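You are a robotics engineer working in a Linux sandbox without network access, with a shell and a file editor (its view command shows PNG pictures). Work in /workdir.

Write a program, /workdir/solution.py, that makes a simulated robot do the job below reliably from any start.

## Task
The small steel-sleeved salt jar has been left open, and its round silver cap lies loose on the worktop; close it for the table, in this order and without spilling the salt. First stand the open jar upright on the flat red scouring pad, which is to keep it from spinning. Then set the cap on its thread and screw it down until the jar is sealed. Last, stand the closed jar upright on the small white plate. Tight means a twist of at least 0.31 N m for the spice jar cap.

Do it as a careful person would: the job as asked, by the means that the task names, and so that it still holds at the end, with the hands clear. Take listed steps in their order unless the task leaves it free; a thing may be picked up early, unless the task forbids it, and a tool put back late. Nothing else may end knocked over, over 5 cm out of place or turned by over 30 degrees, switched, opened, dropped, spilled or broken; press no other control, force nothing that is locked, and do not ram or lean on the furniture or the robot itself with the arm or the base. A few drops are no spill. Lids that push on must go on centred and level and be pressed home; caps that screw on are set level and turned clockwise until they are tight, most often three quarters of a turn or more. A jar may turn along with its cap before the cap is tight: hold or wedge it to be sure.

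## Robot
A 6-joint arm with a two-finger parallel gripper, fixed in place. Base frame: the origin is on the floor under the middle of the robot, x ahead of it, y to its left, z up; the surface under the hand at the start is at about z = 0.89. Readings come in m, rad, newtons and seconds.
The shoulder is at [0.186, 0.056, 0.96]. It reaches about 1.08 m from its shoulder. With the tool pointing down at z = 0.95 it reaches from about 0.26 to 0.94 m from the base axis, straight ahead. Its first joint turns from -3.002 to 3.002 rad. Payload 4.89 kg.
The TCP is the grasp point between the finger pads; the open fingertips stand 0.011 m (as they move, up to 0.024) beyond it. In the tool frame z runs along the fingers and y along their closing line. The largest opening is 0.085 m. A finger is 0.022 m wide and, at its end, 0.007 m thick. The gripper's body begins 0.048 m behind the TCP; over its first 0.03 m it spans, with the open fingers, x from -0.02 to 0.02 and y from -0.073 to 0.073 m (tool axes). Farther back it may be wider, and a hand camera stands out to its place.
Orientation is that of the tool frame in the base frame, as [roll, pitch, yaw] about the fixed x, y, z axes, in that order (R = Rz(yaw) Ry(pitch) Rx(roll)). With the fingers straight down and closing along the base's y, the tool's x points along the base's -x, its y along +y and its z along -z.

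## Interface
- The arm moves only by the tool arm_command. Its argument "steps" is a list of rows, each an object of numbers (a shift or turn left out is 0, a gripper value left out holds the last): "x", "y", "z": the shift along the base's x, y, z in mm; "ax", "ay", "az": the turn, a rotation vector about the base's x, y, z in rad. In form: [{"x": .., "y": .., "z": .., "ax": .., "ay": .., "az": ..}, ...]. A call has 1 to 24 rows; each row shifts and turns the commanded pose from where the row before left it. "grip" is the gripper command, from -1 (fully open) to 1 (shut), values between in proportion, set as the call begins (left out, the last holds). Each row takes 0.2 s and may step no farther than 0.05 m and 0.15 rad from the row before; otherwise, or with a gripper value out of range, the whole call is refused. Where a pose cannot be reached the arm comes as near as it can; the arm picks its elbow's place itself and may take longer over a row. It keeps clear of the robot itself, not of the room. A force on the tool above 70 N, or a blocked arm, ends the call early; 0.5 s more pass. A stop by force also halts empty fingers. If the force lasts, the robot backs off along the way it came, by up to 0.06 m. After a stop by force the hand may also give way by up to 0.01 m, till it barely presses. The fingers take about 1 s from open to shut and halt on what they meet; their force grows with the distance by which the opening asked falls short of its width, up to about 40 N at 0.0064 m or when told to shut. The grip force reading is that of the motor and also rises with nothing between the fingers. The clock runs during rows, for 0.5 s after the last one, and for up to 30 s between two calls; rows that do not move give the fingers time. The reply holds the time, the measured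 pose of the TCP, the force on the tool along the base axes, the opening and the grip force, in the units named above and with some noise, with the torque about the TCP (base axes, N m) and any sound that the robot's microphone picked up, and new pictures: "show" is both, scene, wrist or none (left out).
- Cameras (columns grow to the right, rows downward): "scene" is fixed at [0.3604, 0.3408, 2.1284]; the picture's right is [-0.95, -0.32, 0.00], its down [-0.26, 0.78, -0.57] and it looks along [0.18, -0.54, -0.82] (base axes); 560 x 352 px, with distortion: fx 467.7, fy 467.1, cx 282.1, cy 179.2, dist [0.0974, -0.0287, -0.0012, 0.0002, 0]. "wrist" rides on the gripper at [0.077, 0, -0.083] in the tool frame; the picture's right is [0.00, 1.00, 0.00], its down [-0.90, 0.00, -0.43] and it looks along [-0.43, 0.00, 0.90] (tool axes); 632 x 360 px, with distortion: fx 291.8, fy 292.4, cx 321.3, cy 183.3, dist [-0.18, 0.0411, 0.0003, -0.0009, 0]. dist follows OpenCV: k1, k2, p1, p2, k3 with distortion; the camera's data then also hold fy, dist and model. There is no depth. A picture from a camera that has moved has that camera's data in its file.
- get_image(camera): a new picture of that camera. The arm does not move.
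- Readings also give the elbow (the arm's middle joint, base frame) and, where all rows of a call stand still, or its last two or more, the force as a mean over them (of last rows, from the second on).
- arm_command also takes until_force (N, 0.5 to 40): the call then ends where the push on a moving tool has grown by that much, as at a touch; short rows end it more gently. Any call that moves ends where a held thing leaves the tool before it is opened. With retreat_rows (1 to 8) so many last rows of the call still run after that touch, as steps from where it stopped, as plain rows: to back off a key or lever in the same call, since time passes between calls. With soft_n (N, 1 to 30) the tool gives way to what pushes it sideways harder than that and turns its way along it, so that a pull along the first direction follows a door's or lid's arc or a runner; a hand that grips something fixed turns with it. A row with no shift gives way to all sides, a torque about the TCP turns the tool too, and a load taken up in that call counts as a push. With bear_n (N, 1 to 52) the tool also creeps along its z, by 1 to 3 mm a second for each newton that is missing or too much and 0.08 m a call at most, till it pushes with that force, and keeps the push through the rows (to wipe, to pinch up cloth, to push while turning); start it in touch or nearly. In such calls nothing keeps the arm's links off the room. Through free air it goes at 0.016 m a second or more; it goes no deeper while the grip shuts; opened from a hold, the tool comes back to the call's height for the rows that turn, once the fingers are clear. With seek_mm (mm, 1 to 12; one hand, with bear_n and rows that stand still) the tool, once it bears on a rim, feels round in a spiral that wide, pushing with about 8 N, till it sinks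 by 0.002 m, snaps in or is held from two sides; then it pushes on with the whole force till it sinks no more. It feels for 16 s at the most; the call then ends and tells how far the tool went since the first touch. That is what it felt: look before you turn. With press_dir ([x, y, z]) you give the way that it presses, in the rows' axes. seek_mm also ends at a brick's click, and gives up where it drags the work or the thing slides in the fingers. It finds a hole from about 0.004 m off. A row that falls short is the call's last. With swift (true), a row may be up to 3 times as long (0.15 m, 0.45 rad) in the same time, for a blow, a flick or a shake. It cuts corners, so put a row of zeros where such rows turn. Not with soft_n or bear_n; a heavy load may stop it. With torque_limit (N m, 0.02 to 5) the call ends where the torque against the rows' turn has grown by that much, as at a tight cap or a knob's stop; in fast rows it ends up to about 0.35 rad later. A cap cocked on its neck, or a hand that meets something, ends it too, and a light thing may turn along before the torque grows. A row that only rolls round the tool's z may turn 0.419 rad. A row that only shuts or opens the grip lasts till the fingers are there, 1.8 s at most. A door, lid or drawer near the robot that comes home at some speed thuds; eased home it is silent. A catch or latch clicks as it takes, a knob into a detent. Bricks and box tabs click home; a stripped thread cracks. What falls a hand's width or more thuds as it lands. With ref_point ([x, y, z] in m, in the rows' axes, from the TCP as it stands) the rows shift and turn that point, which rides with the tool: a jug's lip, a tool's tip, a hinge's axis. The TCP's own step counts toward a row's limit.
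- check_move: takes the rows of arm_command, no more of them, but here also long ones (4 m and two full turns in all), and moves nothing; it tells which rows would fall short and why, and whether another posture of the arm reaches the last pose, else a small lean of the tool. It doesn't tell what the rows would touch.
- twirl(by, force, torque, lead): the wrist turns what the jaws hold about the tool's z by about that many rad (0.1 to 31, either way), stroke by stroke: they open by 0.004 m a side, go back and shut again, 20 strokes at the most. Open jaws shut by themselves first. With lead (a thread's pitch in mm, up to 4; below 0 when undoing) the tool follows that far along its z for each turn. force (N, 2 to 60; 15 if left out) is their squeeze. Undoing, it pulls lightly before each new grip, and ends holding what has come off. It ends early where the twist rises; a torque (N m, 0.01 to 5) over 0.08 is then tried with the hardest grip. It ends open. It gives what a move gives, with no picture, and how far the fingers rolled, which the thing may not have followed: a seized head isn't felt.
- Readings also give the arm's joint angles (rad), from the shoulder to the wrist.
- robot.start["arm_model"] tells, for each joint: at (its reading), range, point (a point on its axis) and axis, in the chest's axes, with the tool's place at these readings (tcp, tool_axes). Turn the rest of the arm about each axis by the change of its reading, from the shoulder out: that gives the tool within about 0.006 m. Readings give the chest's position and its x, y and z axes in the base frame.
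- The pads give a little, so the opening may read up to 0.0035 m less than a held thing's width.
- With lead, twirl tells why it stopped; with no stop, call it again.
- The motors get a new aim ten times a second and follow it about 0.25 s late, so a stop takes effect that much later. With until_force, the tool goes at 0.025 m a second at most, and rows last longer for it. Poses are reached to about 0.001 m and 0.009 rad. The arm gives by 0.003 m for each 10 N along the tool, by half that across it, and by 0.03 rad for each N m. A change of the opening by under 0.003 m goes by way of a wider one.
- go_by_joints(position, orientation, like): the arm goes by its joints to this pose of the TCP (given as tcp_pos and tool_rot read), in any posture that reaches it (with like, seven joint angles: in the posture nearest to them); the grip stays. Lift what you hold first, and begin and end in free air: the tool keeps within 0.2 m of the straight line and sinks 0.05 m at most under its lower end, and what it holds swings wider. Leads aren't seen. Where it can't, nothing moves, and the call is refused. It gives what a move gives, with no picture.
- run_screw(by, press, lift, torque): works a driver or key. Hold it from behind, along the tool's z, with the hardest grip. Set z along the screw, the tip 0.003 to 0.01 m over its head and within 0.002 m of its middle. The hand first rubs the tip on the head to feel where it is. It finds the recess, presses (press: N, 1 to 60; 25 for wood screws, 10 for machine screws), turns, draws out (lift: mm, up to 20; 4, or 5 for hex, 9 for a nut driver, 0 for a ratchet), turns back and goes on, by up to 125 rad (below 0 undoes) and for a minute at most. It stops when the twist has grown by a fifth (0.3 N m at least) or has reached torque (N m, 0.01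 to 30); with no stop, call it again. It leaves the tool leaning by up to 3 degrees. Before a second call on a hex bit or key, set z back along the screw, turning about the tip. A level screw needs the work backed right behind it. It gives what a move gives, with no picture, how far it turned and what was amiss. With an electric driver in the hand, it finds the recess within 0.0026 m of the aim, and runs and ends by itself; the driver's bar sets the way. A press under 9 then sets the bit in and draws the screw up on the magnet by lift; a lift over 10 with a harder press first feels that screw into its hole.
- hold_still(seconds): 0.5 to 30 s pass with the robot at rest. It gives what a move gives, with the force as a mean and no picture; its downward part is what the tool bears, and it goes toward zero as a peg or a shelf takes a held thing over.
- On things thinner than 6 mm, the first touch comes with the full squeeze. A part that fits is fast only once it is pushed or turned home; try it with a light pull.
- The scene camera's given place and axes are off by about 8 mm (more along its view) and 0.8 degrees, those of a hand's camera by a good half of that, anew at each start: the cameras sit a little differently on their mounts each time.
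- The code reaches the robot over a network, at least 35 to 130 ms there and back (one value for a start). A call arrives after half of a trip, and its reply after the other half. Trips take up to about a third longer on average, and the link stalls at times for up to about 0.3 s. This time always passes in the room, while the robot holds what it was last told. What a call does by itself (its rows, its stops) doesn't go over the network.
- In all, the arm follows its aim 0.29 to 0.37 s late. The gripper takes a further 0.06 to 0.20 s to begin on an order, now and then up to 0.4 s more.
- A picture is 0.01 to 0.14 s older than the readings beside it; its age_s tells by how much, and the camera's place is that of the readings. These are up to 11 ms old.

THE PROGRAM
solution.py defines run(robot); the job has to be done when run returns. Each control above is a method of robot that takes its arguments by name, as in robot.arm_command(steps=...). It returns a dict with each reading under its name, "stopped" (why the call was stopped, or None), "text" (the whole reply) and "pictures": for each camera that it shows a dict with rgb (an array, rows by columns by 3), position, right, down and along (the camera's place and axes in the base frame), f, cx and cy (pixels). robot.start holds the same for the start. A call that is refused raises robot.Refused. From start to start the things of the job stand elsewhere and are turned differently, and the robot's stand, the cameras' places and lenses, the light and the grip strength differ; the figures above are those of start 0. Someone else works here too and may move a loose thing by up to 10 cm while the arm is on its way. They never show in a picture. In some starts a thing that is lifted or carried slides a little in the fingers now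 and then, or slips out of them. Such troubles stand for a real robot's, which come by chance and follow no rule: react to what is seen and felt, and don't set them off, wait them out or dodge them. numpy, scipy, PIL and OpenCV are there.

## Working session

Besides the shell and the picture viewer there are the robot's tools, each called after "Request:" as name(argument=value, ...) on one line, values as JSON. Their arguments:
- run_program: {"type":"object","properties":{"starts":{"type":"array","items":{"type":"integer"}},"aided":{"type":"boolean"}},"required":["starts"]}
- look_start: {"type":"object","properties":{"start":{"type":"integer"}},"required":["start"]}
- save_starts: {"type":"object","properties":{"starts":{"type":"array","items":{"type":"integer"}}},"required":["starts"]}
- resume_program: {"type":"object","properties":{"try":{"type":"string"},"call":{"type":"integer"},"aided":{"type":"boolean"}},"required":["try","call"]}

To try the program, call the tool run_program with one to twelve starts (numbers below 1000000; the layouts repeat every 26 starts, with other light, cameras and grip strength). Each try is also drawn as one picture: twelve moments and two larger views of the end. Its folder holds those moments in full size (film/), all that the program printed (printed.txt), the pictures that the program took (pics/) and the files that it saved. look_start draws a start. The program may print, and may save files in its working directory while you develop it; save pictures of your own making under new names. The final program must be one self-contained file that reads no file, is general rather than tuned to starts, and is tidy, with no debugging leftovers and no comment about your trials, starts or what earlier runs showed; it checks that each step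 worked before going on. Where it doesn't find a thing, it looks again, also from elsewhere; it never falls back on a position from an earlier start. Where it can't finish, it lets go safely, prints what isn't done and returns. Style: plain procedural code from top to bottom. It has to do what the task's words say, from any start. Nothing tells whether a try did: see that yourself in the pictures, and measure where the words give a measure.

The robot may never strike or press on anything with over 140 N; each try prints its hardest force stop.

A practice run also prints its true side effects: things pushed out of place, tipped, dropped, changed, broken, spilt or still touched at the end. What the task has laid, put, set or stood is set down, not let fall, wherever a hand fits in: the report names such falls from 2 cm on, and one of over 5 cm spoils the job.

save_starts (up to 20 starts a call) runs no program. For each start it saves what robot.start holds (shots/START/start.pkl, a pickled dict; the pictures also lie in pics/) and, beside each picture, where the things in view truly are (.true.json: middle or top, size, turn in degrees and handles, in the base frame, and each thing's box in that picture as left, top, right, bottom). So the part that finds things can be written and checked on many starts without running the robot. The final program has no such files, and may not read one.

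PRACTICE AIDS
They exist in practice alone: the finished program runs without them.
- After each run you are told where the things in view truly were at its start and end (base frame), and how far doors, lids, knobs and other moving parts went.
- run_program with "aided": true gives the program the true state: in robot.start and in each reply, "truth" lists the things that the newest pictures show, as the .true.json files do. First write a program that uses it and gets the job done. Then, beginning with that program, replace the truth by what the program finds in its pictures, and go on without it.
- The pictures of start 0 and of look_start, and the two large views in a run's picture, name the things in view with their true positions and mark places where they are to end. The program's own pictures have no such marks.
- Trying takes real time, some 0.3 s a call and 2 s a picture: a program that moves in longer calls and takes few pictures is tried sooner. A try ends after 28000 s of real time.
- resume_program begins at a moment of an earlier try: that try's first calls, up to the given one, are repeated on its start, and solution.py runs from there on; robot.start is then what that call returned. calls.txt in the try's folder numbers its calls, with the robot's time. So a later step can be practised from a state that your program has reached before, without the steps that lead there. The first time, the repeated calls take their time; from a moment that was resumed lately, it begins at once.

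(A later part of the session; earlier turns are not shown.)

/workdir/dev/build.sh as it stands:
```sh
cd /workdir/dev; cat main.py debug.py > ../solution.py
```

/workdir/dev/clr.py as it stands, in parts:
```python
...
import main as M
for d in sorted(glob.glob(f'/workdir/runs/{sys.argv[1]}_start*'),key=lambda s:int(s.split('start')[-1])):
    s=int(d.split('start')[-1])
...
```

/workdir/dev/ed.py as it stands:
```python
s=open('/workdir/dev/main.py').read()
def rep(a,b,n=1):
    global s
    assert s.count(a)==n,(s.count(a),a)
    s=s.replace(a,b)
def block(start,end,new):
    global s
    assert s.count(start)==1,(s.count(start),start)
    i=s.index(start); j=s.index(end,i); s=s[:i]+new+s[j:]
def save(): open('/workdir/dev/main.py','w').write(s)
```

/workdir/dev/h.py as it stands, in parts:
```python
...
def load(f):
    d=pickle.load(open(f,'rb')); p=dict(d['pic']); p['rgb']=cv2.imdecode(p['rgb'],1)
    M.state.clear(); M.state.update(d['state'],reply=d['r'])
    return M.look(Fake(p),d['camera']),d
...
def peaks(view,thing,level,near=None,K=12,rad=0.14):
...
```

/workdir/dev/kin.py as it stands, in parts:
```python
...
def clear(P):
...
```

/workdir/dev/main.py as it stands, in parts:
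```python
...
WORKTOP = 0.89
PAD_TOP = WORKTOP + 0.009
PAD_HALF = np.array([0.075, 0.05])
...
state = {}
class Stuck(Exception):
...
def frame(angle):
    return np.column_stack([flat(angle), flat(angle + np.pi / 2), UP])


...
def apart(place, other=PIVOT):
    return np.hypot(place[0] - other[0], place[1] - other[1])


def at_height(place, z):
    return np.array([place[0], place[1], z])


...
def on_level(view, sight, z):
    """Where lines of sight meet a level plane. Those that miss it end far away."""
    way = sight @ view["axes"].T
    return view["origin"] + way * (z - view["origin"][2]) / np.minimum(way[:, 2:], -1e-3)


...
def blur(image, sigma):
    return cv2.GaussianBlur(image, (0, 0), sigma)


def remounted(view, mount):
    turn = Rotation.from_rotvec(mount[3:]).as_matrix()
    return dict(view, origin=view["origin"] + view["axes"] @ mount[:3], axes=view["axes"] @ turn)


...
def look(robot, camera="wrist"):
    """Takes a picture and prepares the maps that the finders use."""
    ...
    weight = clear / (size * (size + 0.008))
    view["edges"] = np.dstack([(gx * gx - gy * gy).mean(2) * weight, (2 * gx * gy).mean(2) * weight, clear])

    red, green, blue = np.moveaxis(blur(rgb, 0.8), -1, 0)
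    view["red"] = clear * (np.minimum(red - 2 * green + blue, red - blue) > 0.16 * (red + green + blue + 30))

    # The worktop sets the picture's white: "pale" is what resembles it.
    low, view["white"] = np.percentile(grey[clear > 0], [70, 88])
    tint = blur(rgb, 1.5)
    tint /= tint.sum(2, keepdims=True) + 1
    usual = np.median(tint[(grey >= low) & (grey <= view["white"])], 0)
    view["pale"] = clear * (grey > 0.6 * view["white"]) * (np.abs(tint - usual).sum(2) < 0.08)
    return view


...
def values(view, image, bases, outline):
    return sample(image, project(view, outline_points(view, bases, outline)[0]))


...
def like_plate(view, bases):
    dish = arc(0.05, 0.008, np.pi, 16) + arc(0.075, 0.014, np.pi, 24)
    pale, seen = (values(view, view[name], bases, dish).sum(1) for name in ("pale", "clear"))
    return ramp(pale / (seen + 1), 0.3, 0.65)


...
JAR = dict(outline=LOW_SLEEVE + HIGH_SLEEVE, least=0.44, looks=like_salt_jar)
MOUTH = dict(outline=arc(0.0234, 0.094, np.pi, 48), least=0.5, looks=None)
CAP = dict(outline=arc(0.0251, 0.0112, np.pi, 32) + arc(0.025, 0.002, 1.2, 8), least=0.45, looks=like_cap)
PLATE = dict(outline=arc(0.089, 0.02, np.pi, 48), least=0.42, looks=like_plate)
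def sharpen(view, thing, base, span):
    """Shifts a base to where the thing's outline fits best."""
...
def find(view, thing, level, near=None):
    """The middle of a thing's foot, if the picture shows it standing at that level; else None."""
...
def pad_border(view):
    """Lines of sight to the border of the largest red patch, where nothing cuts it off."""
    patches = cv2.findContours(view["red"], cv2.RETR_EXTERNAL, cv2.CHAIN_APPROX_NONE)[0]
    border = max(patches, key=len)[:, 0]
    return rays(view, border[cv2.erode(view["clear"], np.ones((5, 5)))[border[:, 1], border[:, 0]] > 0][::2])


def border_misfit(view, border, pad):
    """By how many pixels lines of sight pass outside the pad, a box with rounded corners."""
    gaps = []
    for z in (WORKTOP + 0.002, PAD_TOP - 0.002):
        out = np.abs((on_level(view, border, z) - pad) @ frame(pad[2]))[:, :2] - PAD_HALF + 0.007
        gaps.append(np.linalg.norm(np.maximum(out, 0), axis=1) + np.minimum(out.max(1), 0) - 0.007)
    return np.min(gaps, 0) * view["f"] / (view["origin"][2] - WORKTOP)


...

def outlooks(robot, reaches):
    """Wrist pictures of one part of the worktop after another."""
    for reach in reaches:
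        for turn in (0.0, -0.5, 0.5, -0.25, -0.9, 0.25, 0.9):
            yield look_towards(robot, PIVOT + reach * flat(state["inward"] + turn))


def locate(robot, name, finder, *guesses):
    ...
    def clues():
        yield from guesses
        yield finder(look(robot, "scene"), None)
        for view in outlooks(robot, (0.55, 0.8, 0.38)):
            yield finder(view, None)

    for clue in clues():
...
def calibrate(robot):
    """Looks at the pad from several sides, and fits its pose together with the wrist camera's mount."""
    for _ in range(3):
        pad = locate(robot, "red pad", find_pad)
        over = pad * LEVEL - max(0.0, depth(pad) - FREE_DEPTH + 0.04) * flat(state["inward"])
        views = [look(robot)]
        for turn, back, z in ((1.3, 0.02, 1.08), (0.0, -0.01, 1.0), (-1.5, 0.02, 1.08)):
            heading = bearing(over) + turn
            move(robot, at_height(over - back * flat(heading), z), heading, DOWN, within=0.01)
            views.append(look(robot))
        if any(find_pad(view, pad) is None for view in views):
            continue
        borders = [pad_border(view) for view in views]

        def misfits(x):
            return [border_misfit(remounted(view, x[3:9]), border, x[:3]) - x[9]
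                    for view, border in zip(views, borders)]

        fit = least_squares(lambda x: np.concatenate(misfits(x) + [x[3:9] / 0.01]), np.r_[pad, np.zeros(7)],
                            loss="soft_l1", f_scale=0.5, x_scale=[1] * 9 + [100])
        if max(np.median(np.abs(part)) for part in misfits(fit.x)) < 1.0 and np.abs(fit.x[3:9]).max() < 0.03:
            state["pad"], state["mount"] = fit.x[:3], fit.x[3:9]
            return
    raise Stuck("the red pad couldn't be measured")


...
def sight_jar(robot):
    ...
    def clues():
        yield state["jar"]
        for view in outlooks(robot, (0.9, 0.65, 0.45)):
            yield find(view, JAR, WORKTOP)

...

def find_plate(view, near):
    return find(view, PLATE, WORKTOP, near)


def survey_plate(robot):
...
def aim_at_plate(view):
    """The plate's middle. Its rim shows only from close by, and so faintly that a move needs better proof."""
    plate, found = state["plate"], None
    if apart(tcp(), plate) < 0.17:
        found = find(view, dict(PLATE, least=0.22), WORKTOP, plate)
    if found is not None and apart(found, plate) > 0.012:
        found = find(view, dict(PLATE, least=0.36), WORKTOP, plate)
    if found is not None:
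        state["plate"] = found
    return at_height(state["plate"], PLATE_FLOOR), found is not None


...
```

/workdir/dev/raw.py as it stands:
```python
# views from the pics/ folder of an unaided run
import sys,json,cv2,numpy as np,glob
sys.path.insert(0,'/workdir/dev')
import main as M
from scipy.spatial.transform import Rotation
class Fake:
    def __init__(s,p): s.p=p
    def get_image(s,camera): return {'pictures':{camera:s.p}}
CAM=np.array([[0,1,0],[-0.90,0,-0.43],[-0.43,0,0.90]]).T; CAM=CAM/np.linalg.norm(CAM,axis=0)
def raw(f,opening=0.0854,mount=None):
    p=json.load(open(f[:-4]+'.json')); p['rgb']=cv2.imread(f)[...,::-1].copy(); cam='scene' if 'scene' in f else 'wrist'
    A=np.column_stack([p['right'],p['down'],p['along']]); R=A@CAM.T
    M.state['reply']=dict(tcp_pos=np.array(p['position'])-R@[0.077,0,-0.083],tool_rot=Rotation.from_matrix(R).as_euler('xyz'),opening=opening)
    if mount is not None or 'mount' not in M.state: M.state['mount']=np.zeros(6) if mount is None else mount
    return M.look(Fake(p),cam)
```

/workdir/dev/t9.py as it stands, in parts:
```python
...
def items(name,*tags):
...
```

View /tmp/a.png

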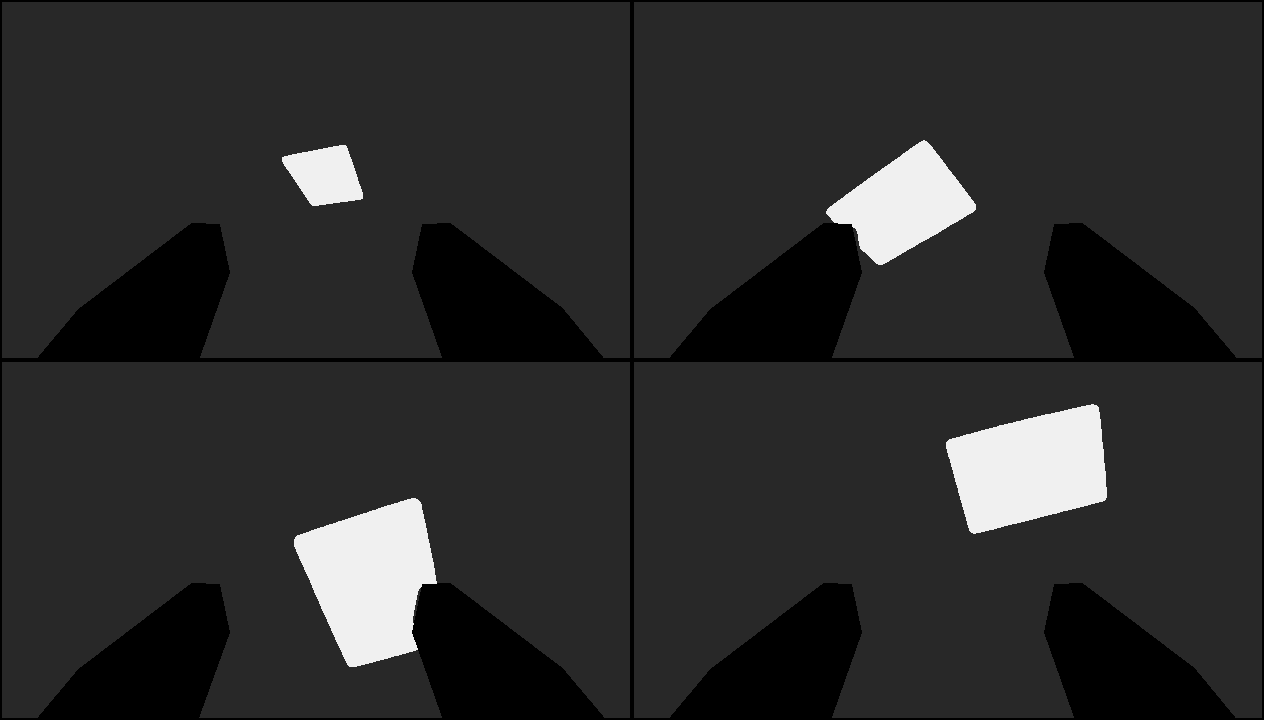

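```bash
cd /workdir; cat > dev/cams.py <<'E'
import sys,glob,cv2,numpy as np,os
def stats(f):
    a=cv2.imread(f)[...,::-1].astype(np.float32); g=a.mean(2)
    lo,hi=np.percentile(g,[70,88]); w=np.median(a[(g>=lo)&(g<=hi)],0)
    lap=np.abs(cv2.Laplacian(g,cv2.CV_32F)); m=(g>=np.percentile(g,50))&(g<250)
    noise=np.median(lap[m]) if m.any() else 0
    g1=cv2.GaussianBlur(g,(0,0),0.6); g2=cv2.GaussianBlur(g,(0,0),2.0)
    gr=lambda x:np.percentile(np.hypot(cv2.Sobel(x,5,1,0),cv2.Sobel(x,5,0,1)),99.7)
    return dict(white=hi,clip=(a.min(2)>248).mean(),rb=w[0]/w[2],gg=2*w[1]/(w[0]+w[2]),noise=noise,sharp=gr(g1)/gr(g2))
S={}
for f in glob.glob('/workdir/shots/*/pics/000_wrist.png'): S[int(f.split('/')[3])]=f
for f in glob.glob('/workdir/runs/*/pics/000_wrist.png'): S.setdefault(int(f.split('/')[3].split('start')[1]),f)
R={s:(stats(f),stats(f.replace('wrist','scene'))) for s,f in S.items()}
print(len(R))
for c in (0,1):
  for k in R[0][0]:
    o=sorted(R,key=lambda s:R[s][c][k]); fm=lambda s:f"{s}:{R[s][c][k]:.3g}"
    print(['wrist','scene'][c],k,' '.join(map(fm,o[:7])),'... med',f"{R[o[len(o)//2]][c][k]:.3g}",'...',' '.join(map(fm,o[-9:])))
E
python3 dev/cams.py
```

```text
88
wrist white 210:113 13:148 28:148 38:150 25:153 204:155 23:159 ... med 187 ... 31:215 47:215 208:219 120:220 49:223 18:225 5:242 200:253 122:255
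wrist clip 23:0 202:0 204:0 217:0 2:0 210:0 25:0 ... med 0.000352 ... 31:0.015 12:0.0152 49:0.0153 216:0.0163 55:0.0183 120:0.0207 5:0.0235 200:0.132 122:0.587
wrist rb 36:0.947 216:0.985 122:1 205:1.01 12:1.01 22:1.03 115:1.04 ... med 1.13 ... 203:1.21 50:1.22 4:1.22 0:1.23 54:1.23 2:1.24 18:1.25 118:1.29 13:1.34
wrist gg 13:0.951 29:0.953 34:0.956 31:0.958 14:0.959 53:0.961 26:0.963 ... med 0.981 ... 114:0.997 213:0.997 122:1 49:1 216:1 35:1 205:1 23:1 16:1.01
wrist noise 122:0 202:2 210:2 201:2 16:2 119:2 52:2 ... med 2.33 ... 47:2.67 208:2.67 43:2.67 49:2.67 55:2.67 200:3 218:3 5:3 18:3
wrist sharp 202:1.59 27:1.62 123:1.62 39:1.63 116:1.63 201:1.63 119:1.65 ... med 1.87 ... 30:2.1 51:2.11 207:2.11 28:2.13 113:2.16 36:2.17 48:2.17 55:2.19 218:2.21
scene white 116:152 37:159 123:161 219:162 48:163 38:163 206:164 ... med 182 ... 122:207 43:208 11:212 39:213 207:220 34:222 18:226 211:233 120:237
scene clip 219:0 3:0 212:0 5:0 213:0 217:0 210:0 ... med 3.04e-05 ... 29:0.00363 54:0.0039 115:0.00596 216:0.0063 211:0.00659 39:0.00752 18:0.0107 120:0.0127 207:0.0138
scene rb 40:0.901 22:1.01 114:1.02 36:1.03 207:1.03 215:1.04 42:1.04 ... med 1.14 ... 8:1.24 38:1.24 39:1.24 206:1.25 211:1.25 201:1.26 218:1.29 43:1.31 208:1.32
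scene gg 46:0.933 42:0.951 47:0.954 123:0.955 211:0.955 115:0.955 53:0.96 ... med 0.981 ... 40:0.994 33:0.997 6:0.997 54:0.997 24:1 37:1 10:1 114:1 11:1.01
scene noise 0:2.33 116:2.33 40:2.33 219:2.33 15:2.33 118:2.33 38:2.33 ... med 3 ... 36:3.33 27:3.67 49:3.67 34:3.67 23:3.67 29:3.67 117:3.67 4:4 51:4
scene sharp 9:1.8 207:1.8 22:1.88 5:1.92 44:1.93 41:1.94 35:1.94 ... med 2.11 ... 23:2.24 116:2.25 17:2.26 51:2.26 40:2.27 36:2.29 121:2.31 4:2.31 34:2.32
```

Request:
save_starts(starts=[220,221,222,223,224,225,226,227,228,229,230,231,232,233,234,235,236,237,238,239])

```text
shots/220: start.pkl, pics/000_scene.true.json, pics/000_wrist.true.json
shots/221: start.pkl, pics/000_scene.true.json, pics/000_wrist.true.json
shots/222: start.pkl, pics/000_scene.true.json, pics/000_wrist.true.json
shots/223: start.pkl, pics/000_scene.true.json, pics/000_wrist.true.json
shots/224: start.pkl, pics/000_scene.true.json, pics/000_wrist.true.json
shots/225: start.pkl, pics/000_scene.true.json, pics/000_wrist.true.json
shots/226: start.pkl, pics/000_scene.true.json, pics/000_wrist.true.json
shots/227: start.pkl, pics/000_scene.true.json, pics/000_wrist.true.json
shots/228: start.pkl, pics/000_scene.true.json, pics/000_wrist.true.json
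shots/229: start.pkl, pics/000_scene.true.json, pics/000_wrist.true.json
shots/230: start.pkl, pics/000_scene.true.json, pics/000_wrist.true.json
shots/231: start.pkl, pics/000_scene.true.json, pics/000_wrist.true.json
shots/232: start.pkl, pics/000_scene.true.json, pics/000_wrist.true.json
shots/233: start.pkl, pics/000_scene.true.json, pics/000_wrist.true.json
shots/234: start.pkl, pics/000_scene.true.json, pics/000_wrist.true.json
shots/235: start.pkl, pics/000_scene.true.json, pics/000_wrist.true.json
shots/236: start.pkl, pics/000_scene.true.json, pics/000_wrist.true.json
shots/237: start.pkl, pics/000_scene.true.json, pics/000_wrist.true.json
shots/238: start.pkl, pics/000_scene.true.json, pics/000_wrist.true.json
shots/239: start.pkl, pics/000_scene.true.json, pics/000_wrist.true.json
```

Request:
save_starts(starts=[240,241,242,243,244,245,246,247,248,249,250,251,252,253,254,255,256,257,258,259])

```text
shots/240: start.pkl, pics/000_scene.true.json, pics/000_wrist.true.json
shots/241: start.pkl, pics/000_scene.true.json, pics/000_wrist.true.json
shots/242: start.pkl, pics/000_scene.true.json, pics/000_wrist.true.json
shots/243: start.pkl, pics/000_scene.true.json, pics/000_wrist.true.json
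shots/244: start.pkl, pics/000_scene.true.json, pics/000_wrist.true.json
shots/245: start.pkl, pics/000_scene.true.json, pics/000_wrist.true.json
shots/246: start.pkl, pics/000_scene.true.json, pics/000_wrist.true.json
shots/247: start.pkl, pics/000_scene.true.json, pics/000_wrist.true.json
shots/248: start.pkl, pics/000_scene.true.json, pics/000_wrist.true.json
shots/249: start.pkl, pics/000_scene.true.json, pics/000_wrist.true.json
shots/250: start.pkl, pics/000_scene.true.json, pics/000_wrist.true.json
shots/251: start.pkl, pics/000_scene.true.json, pics/000_wrist.true.json
shots/252: start.pkl, pics/000_scene.true.json, pics/000_wrist.true.json
shots/253: start.pkl, pics/000_scene.true.json, pics/000_wrist.true.json
shots/254: start.pkl, pics/000_scene.true.json, pics/000_wrist.true.json
shots/255: start.pkl, pics/000_scene.true.json, pics/000_wrist.true.json
shots/256: start.pkl, pics/000_scene.true.json, pics/000_wrist.true.json
shots/257: start.pkl, pics/000_scene.true.json, pics/000_wrist.true.json
shots/258: start.pkl, pics/000_scene.true.json, pics/000_wrist.true.json
shots/259: start.pkl, pics/000_scene.true.json, pics/000_wrist.true.json
```

Request:
save_starts(starts=[260,261,262,263,264,265,266,267,268,269,270,271,272,273,274,275,276,277,278,279])

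```text
shots/260: start.pkl, pics/000_scene.true.json, pics/000_wrist.true.json
shots/261: start.pkl, pics/000_scene.true.json, pics/000_wrist.true.json
shots/262: start.pkl, pics/000_scene.true.json, pics/000_wrist.true.json
shots/263: start.pkl, pics/000_scene.true.json, pics/000_wrist.true.json
shots/264: start.pkl, pics/000_scene.true.json, pics/000_wrist.true.json
shots/265: start.pkl, pics/000_scene.true.json, pics/000_wrist.true.json
shots/266: start.pkl, pics/000_scene.true.json, pics/000_wrist.true.json
shots/267: start.pkl, pics/000_scene.true.json, pics/000_wrist.true.json
shots/268: start.pkl, pics/000_scene.true.json, pics/000_wrist.true.json
shots/269: start.pkl, pics/000_scene.true.json, pics/000_wrist.true.json
shots/270: start.pkl, pics/000_scene.true.json, pics/000_wrist.true.json
shots/271: start.pkl, pics/000_scene.true.json, pics/000_wrist.true.json
shots/272: start.pkl, pics/000_scene.true.json, pics/000_wrist.true.json
shots/273: start.pkl, pics/000_scene.true.json, pics/000_wrist.true.json
shots/274: start.pkl, pics/000_scene.true.json, pics/000_wrist.true.json
shots/275: start.pkl, pics/000_scene.true.json, pics/000_wrist.true.json
shots/276: start.pkl, pics/000_scene.true.json, pics/000_wrist.true.json
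shots/277: start.pkl, pics/000_scene.true.json, pics/000_wrist.true.json
shots/278: start.pkl, pics/000_scene.true.json, pics/000_wrist.true.json
shots/279: start.pkl, pics/000_scene.true.json, pics/000_wrist.true.json
```

Request:
save_starts(starts=[280,281,282,283,284,285,286,287,288,289,290,291,292,293,294,295,296,297,298,299])

```text
shots/280: start.pkl, pics/000_scene.true.json, pics/000_wrist.true.json
shots/281: start.pkl, pics/000_scene.true.json, pics/000_wrist.true.json
shots/282: start.pkl, pics/000_scene.true.json, pics/000_wrist.true.json
shots/283: start.pkl, pics/000_scene.true.json, pics/000_wrist.true.json
shots/284: start.pkl, pics/000_scene.true.json, pics/000_wrist.true.json
shots/285: start.pkl, pics/000_scene.true.json, pics/000_wrist.true.json
shots/286: start.pkl, pics/000_scene.true.json, pics/000_wrist.true.json
shots/287: start.pkl, pics/000_scene.true.json, pics/000_wrist.true.json
shots/288: start.pkl, pics/000_scene.true.json, pics/000_wrist.true.json
shots/289: start.pkl, pics/000_scene.true.json, pics/000_wrist.true.json
shots/290: start.pkl, pics/000_scene.true.json, pics/000_wrist.true.json
shots/291: start.pkl, pics/000_scene.true.json, pics/000_wrist.true.json
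shots/292: start.pkl, pics/000_scene.true.json, pics/000_wrist.true.json
shots/293: start.pkl, pics/000_scene.true.json, pics/000_wrist.true.json
shots/294: start.pkl, pics/000_scene.true.json, pics/000_wrist.true.json
shots/295: start.pkl, pics/000_scene.true.json, pics/000_wrist.true.json
shots/296: start.pkl, pics/000_scene.true.json, pics/000_wrist.true.json
shots/297: start.pkl, pics/000_scene.true.json, pics/000_wrist.true.json
shots/298: start.pkl, pics/000_scene.true.json, pics/000_wrist.true.json
shots/299: start.pkl, pics/000_scene.true.json, pics/000_wrist.true.json
```

Request:
save_starts(starts=[300,301,302,303,304,305,306,307,308,309,310,311,312,313,314,315,316,317,318,319])

```text
shots/300: start.pkl, pics/000_scene.true.json, pics/000_wrist.true.json
shots/301: start.pkl, pics/000_scene.true.json, pics/000_wrist.true.json
shots/302: start.pkl, pics/000_scene.true.json, pics/000_wrist.true.json
shots/303: start.pkl, pics/000_scene.true.json, pics/000_wrist.true.json
shots/304: start.pkl, pics/000_scene.true.json, pics/000_wrist.true.json
shots/305: start.pkl, pics/000_scene.true.json, pics/000_wrist.true.json
shots/306: start.pkl, pics/000_scene.true.json, pics/000_wrist.true.json
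shots/307: start.pkl, pics/000_scene.true.json, pics/000_wrist.true.json
shots/308: start.pkl, pics/000_scene.true.json, pics/000_wrist.true.json
shots/309: start.pkl, pics/000_scene.true.json, pics/000_wrist.true.json
shots/310: start.pkl, pics/000_scene.true.json, pics/000_wrist.true.json
shots/311: start.pkl, pics/000_scene.true.json, pics/000_wrist.true.json
shots/312: start.pkl, pics/000_scene.true.json, pics/000_wrist.true.json
shots/313: start.pkl, pics/000_scene.true.json, pics/000_wrist.true.json
shots/314: start.pkl, pics/000_scene.true.json, pics/000_wrist.true.json
shots/315: start.pkl, pics/000_scene.true.json, pics/000_wrist.true.json
shots/316: start.pkl, pics/000_scene.true.json, pics/000_wrist.true.json
shots/317: start.pkl, pics/000_scene.true.json, pics/000_wrist.true.json
shots/318: start.pkl, pics/000_scene.true.json, pics/000_wrist.true.json
shots/319: start.pkl, pics/000_scene.true.json, pics/000_wrist.true.json
```

Request:
save_starts(starts=[320,321,322,323,324,325,326,327,328,329,330,331,332,333,334,335,336,337,338,339])

```text
shots/320: start.pkl, pics/000_scene.true.json, pics/000_wrist.true.json
shots/321: start.pkl, pics/000_scene.true.json, pics/000_wrist.true.json
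shots/322: start.pkl, pics/000_scene.true.json, pics/000_wrist.true.json
shots/323: start.pkl, pics/000_scene.true.json, pics/000_wrist.true.json
shots/324: start.pkl, pics/000_scene.true.json, pics/000_wrist.true.json
shots/325: start.pkl, pics/000_scene.true.json, pics/000_wrist.true.json
shots/326: start.pkl, pics/000_scene.true.json, pics/000_wrist.true.json
shots/327: start.pkl, pics/000_scene.true.json, pics/000_wrist.true.json
shots/328: start.pkl, pics/000_scene.true.json, pics/000_wrist.true.json
shots/329: start.pkl, pics/000_scene.true.json, pics/000_wrist.true.json
shots/330: start.pkl, pics/000_scene.true.json, pics/000_wrist.true.json
shots/331: start.pkl, pics/000_scene.true.json, pics/000_wrist.true.json
shots/332: start.pkl, pics/000_scene.true.json, pics/000_wrist.true.json
shots/333: start.pkl, pics/000_scene.true.json, pics/000_wrist.true.json
shots/334: start.pkl, pics/000_scene.true.json, pics/000_wrist.true.json
shots/335: start.pkl, pics/000_scene.true.json, pics/000_wrist.true.json
shots/336: start.pkl, pics/000_scene.true.json, pics/000_wrist.true.json
shots/337: start.pkl, pics/000_scene.true.json, pics/000_wrist.true.json
shots/338: start.pkl, pics/000_scene.true.json, pics/000_wrist.true.json
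shots/339: start.pkl, pics/000_scene.true.json, pics/000_wrist.true.json
```

Request:
save_starts(starts=[340,341,342,343,344,345,346,347,348,349,350,351,352,353,354,355,356,357,358,359])

```text
shots/340: start.pkl, pics/000_scene.true.json, pics/000_wrist.true.json
shots/341: start.pkl, pics/000_scene.true.json, pics/000_wrist.true.json
shots/342: start.pkl, pics/000_scene.true.json, pics/000_wrist.true.json
shots/343: start.pkl, pics/000_scene.true.json, pics/000_wrist.true.json
shots/344: start.pkl, pics/000_scene.true.json, pics/000_wrist.true.json
shots/345: start.pkl, pics/000_scene.true.json, pics/000_wrist.true.json
shots/346: start.pkl, pics/000_scene.true.json, pics/000_wrist.true.json
shots/347: start.pkl, pics/000_scene.true.json, pics/000_wrist.true.json
shots/348: start.pkl, pics/000_scene.true.json, pics/000_wrist.true.json
shots/349: start.pkl, pics/000_scene.true.json, pics/000_wrist.true.json
shots/350: start.pkl, pics/000_scene.true.json, pics/000_wrist.true.json
shots/351: start.pkl, pics/000_scene.true.json, pics/000_wrist.true.json
shots/352: start.pkl, pics/000_scene.true.json, pics/000_wrist.true.json
shots/353: start.pkl, pics/000_scene.true.json, pics/000_wrist.true.json
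shots/354: start.pkl, pics/000_scene.true.json, pics/000_wrist.true.json
shots/355: start.pkl, pics/000_scene.true.json, pics/000_wrist.true.json
shots/356: start.pkl, pics/000_scene.true.json, pics/000_wrist.true.json
shots/357: start.pkl, pics/000_scene.true.json, pics/000_wrist.true.json
shots/358: start.pkl, pics/000_scene.true.json, pics/000_wrist.true.json
shots/359: start.pkl, pics/000_scene.true.json, pics/000_wrist.true.json
```

Request:
save_starts(starts=[360,361,362,363,364,365,366,367,368,369,370,371,372,373,374,375,376,377,378,379])

```text
shots/360: start.pkl, pics/000_scene.true.json, pics/000_wrist.true.json
shots/361: start.pkl, pics/000_scene.true.json, pics/000_wrist.true.json
shots/362: start.pkl, pics/000_scene.true.json, pics/000_wrist.true.json
shots/363: start.pkl, pics/000_scene.true.json, pics/000_wrist.true.json
shots/364: start.pkl, pics/000_scene.true.json, pics/000_wrist.true.json
shots/365: start.pkl, pics/000_scene.true.json, pics/000_wrist.true.json
shots/366: start.pkl, pics/000_scene.true.json, pics/000_wrist.true.json
shots/367: start.pkl, pics/000_scene.true.json, pics/000_wrist.true.json
shots/368: start.pkl, pics/000_scene.true.json, pics/000_wrist.true.json
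shots/369: start.pkl, pics/000_scene.true.json, pics/000_wrist.true.json
shots/370: start.pkl, pics/000_scene.true.json, pics/000_wrist.true.json
shots/371: start.pkl, pics/000_scene.true.json, pics/000_wrist.true.json
shots/372: start.pkl, pics/000_scene.true.json, pics/000_wrist.true.json
shots/373: start.pkl, pics/000_scene.true.json, pics/000_wrist.true.json
shots/374: start.pkl, pics/000_scene.true.json, pics/000_wrist.true.json
shots/375: start.pkl, pics/000_scene.true.json, pics/000_wrist.true.json
shots/376: start.pkl, pics/000_scene.true.json, pics/000_wrist.true.json
shots/377: start.pkl, pics/000_scene.true.json, pics/000_wrist.true.json
shots/378: start.pkl, pics/000_scene.true.json, pics/000_wrist.true.json
shots/379: start.pkl, pics/000_scene.true.json, pics/000_wrist.true.json
```

Request:
save_starts(starts=[380,381,382,383,384,385,386,387,388,389,390,391,392,393,394,395,396,397,398,399])

```text
shots/380: start.pkl, pics/000_scene.true.json, pics/000_wrist.true.json
shots/381: start.pkl, pics/000_scene.true.json, pics/000_wrist.true.json
shots/382: start.pkl, pics/000_scene.true.json, pics/000_wrist.true.json
shots/383: start.pkl, pics/000_scene.true.json, pics/000_wrist.true.json
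shots/384: start.pkl, pics/000_scene.true.json, pics/000_wrist.true.json
shots/385: start.pkl, pics/000_scene.true.json, pics/000_wrist.true.json
shots/386: start.pkl, pics/000_scene.true.json, pics/000_wrist.true.json
shots/387: start.pkl, pics/000_scene.true.json, pics/000_wrist.true.json
shots/388: start.pkl, pics/000_scene.true.json, pics/000_wrist.true.json
shots/389: start.pkl, pics/000_scene.true.json, pics/000_wrist.true.json
shots/390: start.pkl, pics/000_scene.true.json, pics/000_wrist.true.json
shots/391: start.pkl, pics/000_scene.true.json, pics/000_wrist.true.json
shots/392: start.pkl, pics/000_scene.true.json, pics/000_wrist.true.json
shots/393: start.pkl, pics/000_scene.true.json, pics/000_wrist.true.json
shots/394: start.pkl, pics/000_scene.true.json, pics/000_wrist.true.json
shots/395: start.pkl, pics/000_scene.true.json, pics/000_wrist.true.json
shots/396: start.pkl, pics/000_scene.true.json, pics/000_wrist.true.json
shots/397: start.pkl, pics/000_scene.true.json, pics/000_wrist.true.json
shots/398: start.pkl, pics/000_scene.true.json, pics/000_wrist.true.json
shots/399: start.pkl, pics/000_scene.true.json, pics/000_wrist.true.json
```

```bash
cd /workdir; python3 dev/cams.py; nproc
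```

```text
268
wrist white 210:113 327:132 13:148 28:148 38:150 25:153 236:153 ... med 185 ... 319:232 333:233 344:236 306:237 262:240 5:242 334:248 200:253 122:255
wrist clip 308:0 245:0 354:0 23:0 369:0 318:0 233:0 ... med 0.000668 ... 55:0.0183 120:0.0207 5:0.0235 344:0.0271 306:0.0338 262:0.0369 334:0.0404 200:0.132 122:0.587
wrist rb 36:0.947 375:0.984 216:0.985 268:1 122:1 205:1.01 234:1.01 ... med 1.14 ... 308:1.27 369:1.28 317:1.28 118:1.29 376:1.3 350:1.3 298:1.3 269:1.31 13:1.34
wrist gg 336:0.949 13:0.951 29:0.953 388:0.954 34:0.956 31:0.958 260:0.958 ... med 0.98 ... 238:1 23:1 356:1.01 386:1.01 249:1.01 16:1.01 229:1.01 334:1.01 349:1.01
wrist noise 122:0 308:2 245:2 358:2 239:2 233:2 372:2 ... med 2.33 ... 375:3 252:3 218:3 226:3 5:3 18:3 344:3 256:3 290:3
wrist sharp 283:1.58 312:1.58 245:1.58 291:1.58 356:1.58 202:1.59 320:1.6 ... med 1.85 ... 256:2.14 350:2.15 335:2.16 113:2.16 36:2.17 48:2.17 263:2.18 55:2.19 218:2.21
scene white 370:150 116:152 344:153 372:154 346:156 279:157 257:159 ... med 183 ... 288:223 275:225 18:226 330:227 360:232 211:233 336:237 120:237 292:244
scene clip 219:0 3:0 256:0 308:0 251:0 396:0 356:0 ... med 4.06e-05 ... 363:0.00872 275:0.00922 336:0.0099 274:0.0106 18:0.0107 120:0.0127 207:0.0138 360:0.0238 292:0.0322
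scene rb 40:0.901 349:0.95 388:0.954 366:0.959 234:0.969 285:0.976 261:1 ... med 1.14 ... 223:1.26 299:1.27 347:1.28 324:1.28 361:1.28 308:1.29 218:1.29 43:1.31 208:1.32
scene gg 46:0.933 320:0.945 42:0.951 371:0.951 254:0.952 361:0.953 47:0.954 ... med 0.98 ... 37:1 10:1 349:1 114:1 253:1 269:1.01 11:1.01 366:1.01 362:1.02
scene noise 245:2.33 0:2.33 298:2.33 349:2.33 116:2.33 40:2.33 261:2.33 ... med 3 ... 364:3.67 266:3.67 117:3.67 330:4 4:4 240:4 51:4 395:4 312:4
scene sharp 9:1.8 207:1.8 392:1.8 307:1.85 22:1.88 358:1.88 359:1.89 ... med 2.09 ... 382:2.3 121:2.31 395:2.31 4:2.31 294:2.32 34:2.32 338:2.32 355:2.33 240:2.4
2
```

```bash
cd /workdir; cat > dev/gain.py <<'E'
# finders on saved pictures with changed exposure
from h import *
import sys
def loadg(f,white):
    d=pickle.load(open(f,'rb')); p=dict(d['pic']); a=cv2.imdecode(p['rgb'],1).astype(np.float32)
    if white:
        w=np.percentile(cv2.imread(f.rsplit('/',1)[0]+'/pics/000_wrist.png').mean(2),88)
        a=np.clip(a*white/w,0,255)
    p['rgb']=np.uint8(a.round())
    M.state.clear(); M.state.update(d['state'],reply=d['r'])
    return M.look(Fake(p),d['camera']),d
def xy(T,n): return np.array(T[n]['centre'])
if __name__=='__main__':
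  for run in sorted(glob.glob('/workdir/runs/034_start*')):
    L=open(run+'/log.txt').read().split('\n'); fs=[]
    for l,n in zip(L,L[1:]):
        if l.startswith('  pic') and 'look_towards' in l and 'find PLATE' in n and 'None' not in n: fs.append(f"{run}/{int(l.split()[1]):02d}_look_towards.pkl")
    s=run[-7:]
    for white in (0,240,260,280,300,330,370):
        v,d=loadg(fs[0],white); t=M.at_height(xy(d['T'],'plate'),0.89)
        P=peaks(v,M.PLATE,0.89,t,K=6); P.sort(key=lambda p:-p[1]*M.like_plate(v,p[0][None])[0])
        good=[p for p in P if M.apart(p[0],t)<0.015]; bad=[p for p in P if M.apart(p[0],t)>=0.015]
        blown=(M.values(v,M.blur(v['grey'],1.0),t[None],M.PLATE['outline'])>250).mean()
        s+=f" | {100*good[0][1] if good else 0:.0f}/{100*bad[0][1]*M.like_plate(v,bad[0][0][None])[0] if bad else 0:.0f} e{1000*M.apart(good[0][0],t) if good else 99:.0f} b{100*blown:.0f} w{v['white']:.0f}"
    print(s)
E
cd dev; python3 gain.py; cat > /tmp/a.py <<'E'
import sys; sys.path.insert(0,'/workdir/dev')
from raw import *
from h import peaks
t=np.array([0.587,-0.576,0.89])
for i in ('133','138','145'):
    v=raw(f'/workdir/runs/035_start122/pics/{i}_wrist.png',0.066)
    print(i,v['white'],[((1000*(b-t))[:2].round().tolist(),round(float(f),2)) for b,f in peaks(v,M.PLATE,0.89,t,K=5)],(M.values(v,M.blur(v['grey'],1.0),t[None],M.PLATE['outline'])>250).mean())
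v=raw('/workdir/runs/035_start122/pics/131_scene.png'); print(M.find(v,M.PLATE,0.89))
E
python3 /tmp/a.py
```

```text
start44 | 60/44 e1 b0 w166 | 61/44 e1 b0 w208 | 61/44 e1 b0 w226 | 57/42 e3 b0 w241 | 49/37 e1 b48 w252 | 38/35 e1 b60 w255 | 33/34 e1 b62 w255
start45 | 66/46 e2 b0 w208 | 61/41 e2 b25 w250 | 53/34 e2 b40 w255 | 49/34 e2 b42 w255 | 47/33 e2 b46 w255 | 43/29 e2 b52 w255 | 38/24 e3 b65 w255
start46 | 58/42 e1 b0 w236 | 47/37 e0 b46 w253 | 38/36 e1 b56 w255 | 34/35 e1 b62 w255 | 33/34 e2 b65 w255 | 31/32 e2 b79 w255 | 29/26 e3 b92 w255
start47 | 60/46 e2 b0 w205 | 60/46 e2 b0 w229 | 56/45 e1 b0 w243 | 55/44 e1 b12 w252 | 46/36 e1 b52 w255 | 35/36 e1 b58 w255 | 33/33 e1 b65 w255
start48 | 67/39 e2 b0 w168 | 67/38 e1 b0 w242 | 59/31 e1 b19 w254 | 48/29 e1 b50 w255 | 41/29 e0 b56 w255 | 35/24 e1 b65 w255 | 31/0 e1 b67 w255
start49 | 64/29 e1 b0 w228 | 62/29 e1 b0 w241 | 58/32 e1 b10 w251 | 50/26 e1 b44 w255 | 43/18 e1 b54 w255 | 37/0 e1 b60 w255 | 32/0 e1 b62 w255
start50 | 62/44 e1 b0 w186 | 58/41 e2 b6 w248 | 48/33 e1 b56 w255 | 39/31 e1 b62 w255 | 35/31 e1 b65 w255 | 32/28 e1 b69 w255 | 30/0 e2 b71 w255
start51 | 55/44 e1 b0 w193 | 52/43 e1 b0 w239 | 50/40 e1 b31 w250 | 42/35 e0 b56 w255 | 38/32 e1 b62 w255 | 27/31 e6 b69 w255 | 26/29 e6 b77 w255
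start52 | 64/31 e1 b0 w175 | 61/29 e1 b0 w248 | 55/23 e0 b42 w255 | 40/21 e0 b62 w255 | 34/20 e0 b65 w255 | 31/18 e0 b67 w255 | 27/17 e1 b71 w255
start53 | 62/41 e2 b0 w178 | 62/41 e2 b0 w247 | 58/38 e1 b38 w255 | 44/36 e2 b50 w255 | 39/34 e1 b54 w255 | 35/27 e1 b62 w255 | 32/25 e1 b65 w255
start54 | 64/38 e2 b0 w193 | 64/38 e2 b0 w220 | 63/34 e2 b0 w235 | 63/36 e2 b0 w246 | 61/31 e2 b33 w252 | 42/30 e1 b58 w255 | 34/27 e1 b67 w255
start55 | 67/41 e3 b0 w198 | 67/41 e3 b0 w224 | 65/40 e3 b0 w241 | 55/38 e3 b44 w253 | 37/37 e4 b58 w255 | 33/34 e3 b62 w255 | 31/28 e4 b67 w255
133 255.0 [([-15.0, 19.0], 0.28)] 0.9791666666666666
138 255.0 [([-4.0, 22.0], 0.25), ([-21.0, -112.0], 0.18), ([-2.0, 4.0], 0.26), ([-50.0, -65.0], 0.17)] 0.5416666666666666
145 255.0 [([-2.0, 6.0], 0.33), ([-11.0, 14.0], 0.29)] 0.7708333333333334
[ 0.60543267 -0.55556868  0.89      ]
```

```bash
cd /workdir/dev; cat > gain2.py <<'E'
from gain import *
import collections
W=[int(w) for w in sys.argv[2].split(',')]; R=collections.defaultdict(lambda:collections.defaultdict(list))
for run in sorted(glob.glob(f'/workdir/runs/{sys.argv[1]}_start*')):
    L=open(run+'/log.txt').read().split('\n')
    for l,n in zip(L,L[1:]):
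        if not l.startswith('  pic') or 'scene' in l or 'None' in n: continue
        p=n.split(); tag=l.split()[2]
        if p[0]!='find' or p[1]=='PLATE': continue
        t=np.array([float(x) for x in p[2:5]]); f=f"{run}/{int(l.split()[1]):02d}_{tag}.pkl"
        for w in W:
            v,d=loadg(f,w); thing=getattr(M,p[1])
            if tag=='tighten': thing=dict(thing,looks=None)
            r=M.find(v,thing,t[2],t+[0.003,0.002,0]); e=None if r is None else 1000*M.apart(r,t)
            R[tag+' '+p[1]][w].append(e)
            if e is None or e>4:
                b,fit=M.sharpen(v,thing,t,0.003)
                print(w,nm(f),p[1],None if e is None else round(e),f"fit {fit:.2f} like {thing['looks'](v,b[None])[0] if thing['looks'] else 1:.2f} was {p[-1]}")
for k in R: print(k,' | '.join(f"{w}: miss {sum(e is None for e in R[k][w])}/{len(R[k][w])} max {max([e for e in R[k][w] if e is not None]+[0]):.1f}" for w in W))
E
time python3 gain2.py 034 100,270,330 | tail -90; grep -h -A1 "clues scene" ../runs/0{21,34}_start*/log.txt | grep -E "find" | awk '{k=$1" "$2; if($1=="find_pad")k=$1; n[k]++; if($0~/None/)m[k]++} END{for(k in n)print k,m[k]+0"/"n[k]}'
```

```text
330 034/44/09_look_towards CAP None fit 0.60 like 0.11 was 0.63
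100 034/47/42_sight_jar JAR 5 fit 0.63 like 1.00 was 0.64
330 034/47/42_sight_jar JAR 5 fit 0.60 like 1.00 was 0.64
330 034/48/09_look_towards CAP None fit 0.58 like 0.35 was 0.62
330 034/49/09_look_towards CAP None fit 0.59 like 0.74 was 0.60
330 034/50/09_look_towards CAP None fit 0.50 like 0.59 was 0.52
look_towards CAP 100: miss 0/29 max 0.8 | 270: miss 0/29 max 2.1 | 330: miss 4/29 max 2.0
look_towards JAR 100: miss 0/12 max 0.8 | 270: miss 0/12 max 0.5 | 330: miss 0/12 max 0.9
sight_jar JAR 100: miss 0/50 max 4.5 | 270: miss 0/50 max 1.4 | 330: miss 0/50 max 4.8
take_jar JAR 100: miss 0/75 max 1.3 | 270: miss 0/75 max 1.7 | 330: miss 0/75 max 1.3
take_cap CAP 100: miss 0/26 max 0.5 | 270: miss 0/26 max 0.3 | 330: miss 0/26 max 0.5
bring_cap MOUTH 100: miss 0/12 max 0.4 | 270: miss 0/12 max 0.1 | 330: miss 0/12 max 0.1
tighten CAP 100: miss 0/13 max 0.1 | 270: miss 0/13 max 0.1 | 330: miss 0/13 max 0.2
find CAP 4/24
find PLATE 3/24
find_pad 1/24
real	3m42.461s
user	3m15.683s
sys	0m13.325s
```

```bash
cd /workdir/dev; cat > cal.py <<'E'
from h import *
from main import *
def gapm(view,border,pad):
    gaps=[]
    for z in (WORKTOP + 0.002, PAD_TOP - 0.002):
        out = np.abs((on_level(view, border, z) - pad) @ frame(pad[2]))[:, :2] - PAD_HALF + 0.007
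        gaps.append(np.linalg.norm(np.maximum(out, 0), axis=1) + np.minimum(out.max(1), 0) - 0.007)
    return np.min(gaps,0)
def A(v,b,p): return gapm(v,b,p)*v['f']/(v['origin'][2]-WORKTOP)
def B(v,b,p): return gapm(v,b,p)*v['f']/np.linalg.norm(v['origin']-at_height(p,WORKTOP))
def C(v,b,p):
    g,gu,gv=(gapm(v,b+np.array(s)/v['f'],p) for s in ([0,0,0],[1,0,0],[0,1,0])); return g/(np.hypot(gu-g,gv-g)+1e-6)
E_={k:[] for k in 'ABC'}
for run in sorted(glob.glob('/workdir/runs/034_start*')+glob.glob('/workdir/runs/021_start*')):
    fs=sorted(glob.glob(run+'/*_calibrate.pkl'))[:4]; views=[load(f)[0] for f in fs]; d=load(fs[0])[1]; T=d['T']['pad']
    pad=np.array([*T['centre'][:2],np.radians(T['yaw'])])+[0.004,0.003,0.02]; borders=[pad_border(v) for v in views]; s=run[-7:]
    for k,F in zip('ABC',(A,B,C)):
        mis=lambda x:[F(remounted(v,x[3:9]),b,x[:3])-x[9] for v,b in zip(views,borders)]
        fit=least_squares(lambda x: np.concatenate(mis(x) + [x[3:9] / 0.01]), np.r_[pad, np.zeros(7)],loss="soft_l1", f_scale=0.5, x_scale=[1] * 9 + [100])
        errs=[]
        for tag,name,thing,lev in (('take_cap','cap',CAP,WORKTOP),('bring_cap','jar',MOUTH,PAD_TOP),('tighten','cap',CAP,0.996),('take_jar','jar',JAR,WORKTOP)):
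            g=sorted(glob.glob(run+f'/*_{tag}.pkl')); g=g[1 if tag=='take_cap' else 2 if tag=='take_jar' else 0]
            dd=pickle.load(open(g,'rb')); p=dict(dd['pic']); p['rgb']=cv2.imdecode(p['rgb'],1); M.state.update(dd['state'],reply=dd['r'],mount=fit.x[3:9])
            v=M.look(Fake(p),'wrist'); t=at_height(dd['T'][name]['centre'],lev); errs.append(1000*apart(sharpen(v,thing,t,0.005)[0],t))
        E_[k].append(errs)
        s+=f" | {k} med {max(np.median(np.abs(p)) for p in mis(fit.x)):.2f} z {1000*fit.x[5]:+.1f} e "+' '.join(f'{e:.1f}' for e in errs)
    print(s,flush=True)
for k in E_: print(k,np.mean(E_[k],0).round(2),np.max(E_[k],0).round(2))
E
time python3 cal.py
```

```text
start26 | A med 0.77 z +3.5 e 0.5 0.3 0.9 1.1 | B med 0.36 z +3.1 e 0.5 0.4 0.8 0.9 | C med 0.30 z +2.5 e 0.4 0.3 0.7 0.8
start27 | A med 0.32 z +4.7 e 0.8 0.5 1.7 1.5 | B med 0.28 z +4.5 e 0.8 0.5 1.7 1.7 | C med 0.26 z +4.4 e 0.7 0.5 1.5 1.8
start28 | A med 0.24 z +7.2 e 0.5 0.8 0.9 1.9 | B med 0.23 z +7.2 e 0.5 0.8 0.9 1.9 | C med 0.25 z +7.0 e 0.4 0.8 0.8 0.4
start29 | A med 0.23 z -10.7 e 0.1 0.6 0.7 1.8 | B med 0.21 z -10.7 e 0.1 0.6 0.7 1.8 | C med 0.21 z -10.9 e 0.1 0.7 0.8 1.8
start30 | A med 0.40 z -5.1 e 0.9 1.4 0.9 3.4 | B med 0.27 z -4.8 e 0.8 1.1 0.7 2.6 | C med 0.30 z -5.2 e 0.5 0.7 0.5 1.5
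start31 | A med 0.26 z +2.3 e 0.5 1.6 1.2 1.2 | B med 0.25 z +2.3 e 0.5 1.5 1.2 1.3 | C med 0.26 z +2.3 e 0.4 1.7 1.3 1.4
start32 | A med 0.24 z -5.8 e 0.2 0.3 0.1 1.1 | B med 0.22 z -5.7 e 0.2 0.3 0.1 1.1 | C med 0.25 z -5.8 e 0.3 0.4 0.3 1.3
start33 | A med 0.27 z +0.2 e 0.8 0.4 0.3 1.3 | B med 0.24 z +0.1 e 0.8 0.3 0.3 1.2 | C med 0.22 z -0.2 e 0.9 0.4 0.2 1.1
start34 | A med 0.44 z +4.3 e 0.5 1.1 0.6 1.1 | B med 0.29 z +4.0 e 0.6 0.9 0.3 1.0 | C med 0.26 z +3.7 e 0.8 0.8 0.4 1.6
start36 | A med 0.85 z +4.3 e 0.4 0.6 1.5 2.4 | B med 0.38 z +4.3 e 0.2 0.4 1.5 2.5 | C med 0.26 z +3.4 e 0.3 0.1 1.6 1.2
start39 | A med 0.28 z +3.3 e 1.0 0.5 0.4 0.9 | B med 0.26 z +3.3 e 1.0 0.5 0.4 1.0 | C med 0.26 z +3.1 e 0.8 0.6 0.5 1.2
start42 | A med 0.44 z +1.6 e 1.4 0.7 1.2 4.0 | B med 0.26 z +1.8 e 1.1 0.3 0.9 3.3 | C med 0.27 z +1.3 e 0.8 0.2 0.6 2.4
start44 | A med 0.28 z -0.5 e 0.7 0.6 1.2 0.7 | B med 0.27 z -0.4 e 0.7 0.6 1.2 0.6 | C med 0.28 z -0.5 e 0.8 0.5 1.1 0.7
start45 | A med 0.29 z +8.1 e 1.0 0.9 1.1 1.7 | B med 0.27 z +8.1 e 1.0 0.9 1.1 1.6 | C med 0.27 z +8.0 e 0.9 0.9 1.1 2.1
start46 | A med 0.25 z +5.2 e 0.3 0.9 0.7 1.1 | B med 0.23 z +5.2 e 0.4 0.9 0.7 1.1 | C med 0.25 z +5.2 e 0.3 1.1 0.6 1.2
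start47 | A med 0.54 z -8.9 e 0.4 0.6 0.4 1.6 | B med 0.32 z -8.7 e 0.4 0.5 0.4 1.4 | C med 0.26 z -9.2 e 0.4 0.7 0.4 1.8
start48 | A med 0.22 z +3.3 e 0.6 0.6 1.0 0.3 | B med 0.21 z +3.2 e 0.6 0.6 1.0 0.3 | C med 0.23 z +3.1 e 0.5 0.5 0.9 0.5
start49 | A med 0.32 z +3.0 e 0.6 0.3 0.4 0.8 | B med 0.29 z +2.9 e 0.6 0.3 0.4 0.7 | C med 0.29 z +2.8 e 0.5 0.3 0.4 1.0
start50 | A med 0.27 z +7.4 e 1.1 0.5 0.4 1.1 | B med 0.26 z +7.5 e 1.1 0.5 0.3 1.1 | C med 0.28 z +7.5 e 1.2 0.4 0.4 1.3
start51 | A med 0.28 z +6.0 e 2.1 0.8 0.8 2.8 | B med 0.26 z +5.9 e 2.0 0.8 0.9 2.7 | C med 0.30 z +5.5 e 2.0 0.8 1.1 2.7
start52 | A med 0.63 z +4.2 e 1.6 0.6 0.8 1.6 | B med 0.26 z +3.8 e 1.5 0.6 0.7 0.9 | C med 0.23 z +3.3 e 1.5 0.7 0.8 1.0
start53 | A med 0.31 z -0.9 e 0.5 0.8 0.4 2.0 | B med 0.26 z -1.0 e 0.6 0.8 0.3 2.0 | C med 0.25 z -1.4 e 0.5 1.1 0.4 2.2
start54 | A med 0.23 z -12.1 e 0.6 1.1 0.6 1.3 | B med 0.23 z -12.1 e 0.6 1.1 0.6 1.3 | C med 0.22 z -12.2 e 0.6 1.2 0.4 1.5
start55 | A med 0.25 z -2.1 e 0.2 0.8 0.8 0.6 | B med 0.24 z -2.1 e 0.3 0.8 0.8 0.6 | C med 0.24 z -2.2 e 0.4 0.9 0.7 0.9
A [0.73 0.72 0.79 1.55] [2.08 1.61 1.69 4.03]
B [0.7  0.67 0.75 1.44] [2.02 1.54 1.72 3.32]
C [0.66 0.68 0.73 1.39] [1.97 1.69 1.62 2.66]
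real	0m38.602s
user	0m42.331s
sys	0m1.186s
```

```bash
cd /workdir/dev; cat > /tmp/e.py <<'E'
import sys; sys.path.insert(0,'/workdir/dev')
from ed import *
rep('''view["f"] / (view["origin"][2] - WORKTOP)''','''view["f"] / np.linalg.norm(view["origin"] - at_height(pad, WORKTOP))''')
rep('''misfits(fit.x)) < 1.0 and np.abs(fit.x[3:9]).max() < 0.03''','''misfits(fit.x)) < 1.5 and np.abs(fit.x[3:9]).max() < 0.04''')
rep('''    tint = blur(rgb, 1.5)
''','''    view["overexposed"] = view["white"] > 250
    tint = blur(rgb, 1.5)
''')
rep('''def outlooks(robot, reaches):''','''def outlooks(robot, *reaches):''')
rep('''        yield finder(look(robot, "scene"), None)
        for view in outlooks(robot, (0.55, 0.8, 0.38)):
            yield finder(view, None)
''','''        for reach in (0.55, 0.8, 0.38):
            yield finder(look(robot, "scene"), None)
            for view in outlooks(robot, reach):
                yield finder(view, None)
''')
rep('''outlooks(robot, (0.9, 0.65, 0.45))''','''outlooks(robot, 0.9, 0.65, 0.45)''')
rep('''def find_plate(view, near):
    return find(view, PLATE, WORKTOP, near)
''','''def find_plate(view, near):
    """An overexposed picture shows only the near rim, which is enough where the plate is expected."""
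    return find(view, dict(PLATE, least=0.2) if view["overexposed"] and near is not None else PLATE, WORKTOP, near)
''')
rep('''PLATE_FLOOR), found is not None
''','''PLATE_FLOOR), found is not None or view["overexposed"]
''')
save()
E
python3 /tmp/e.py; sh build.sh; awk 'length>120{print FNR": "length}' main.py
```

```text
(no output)
```

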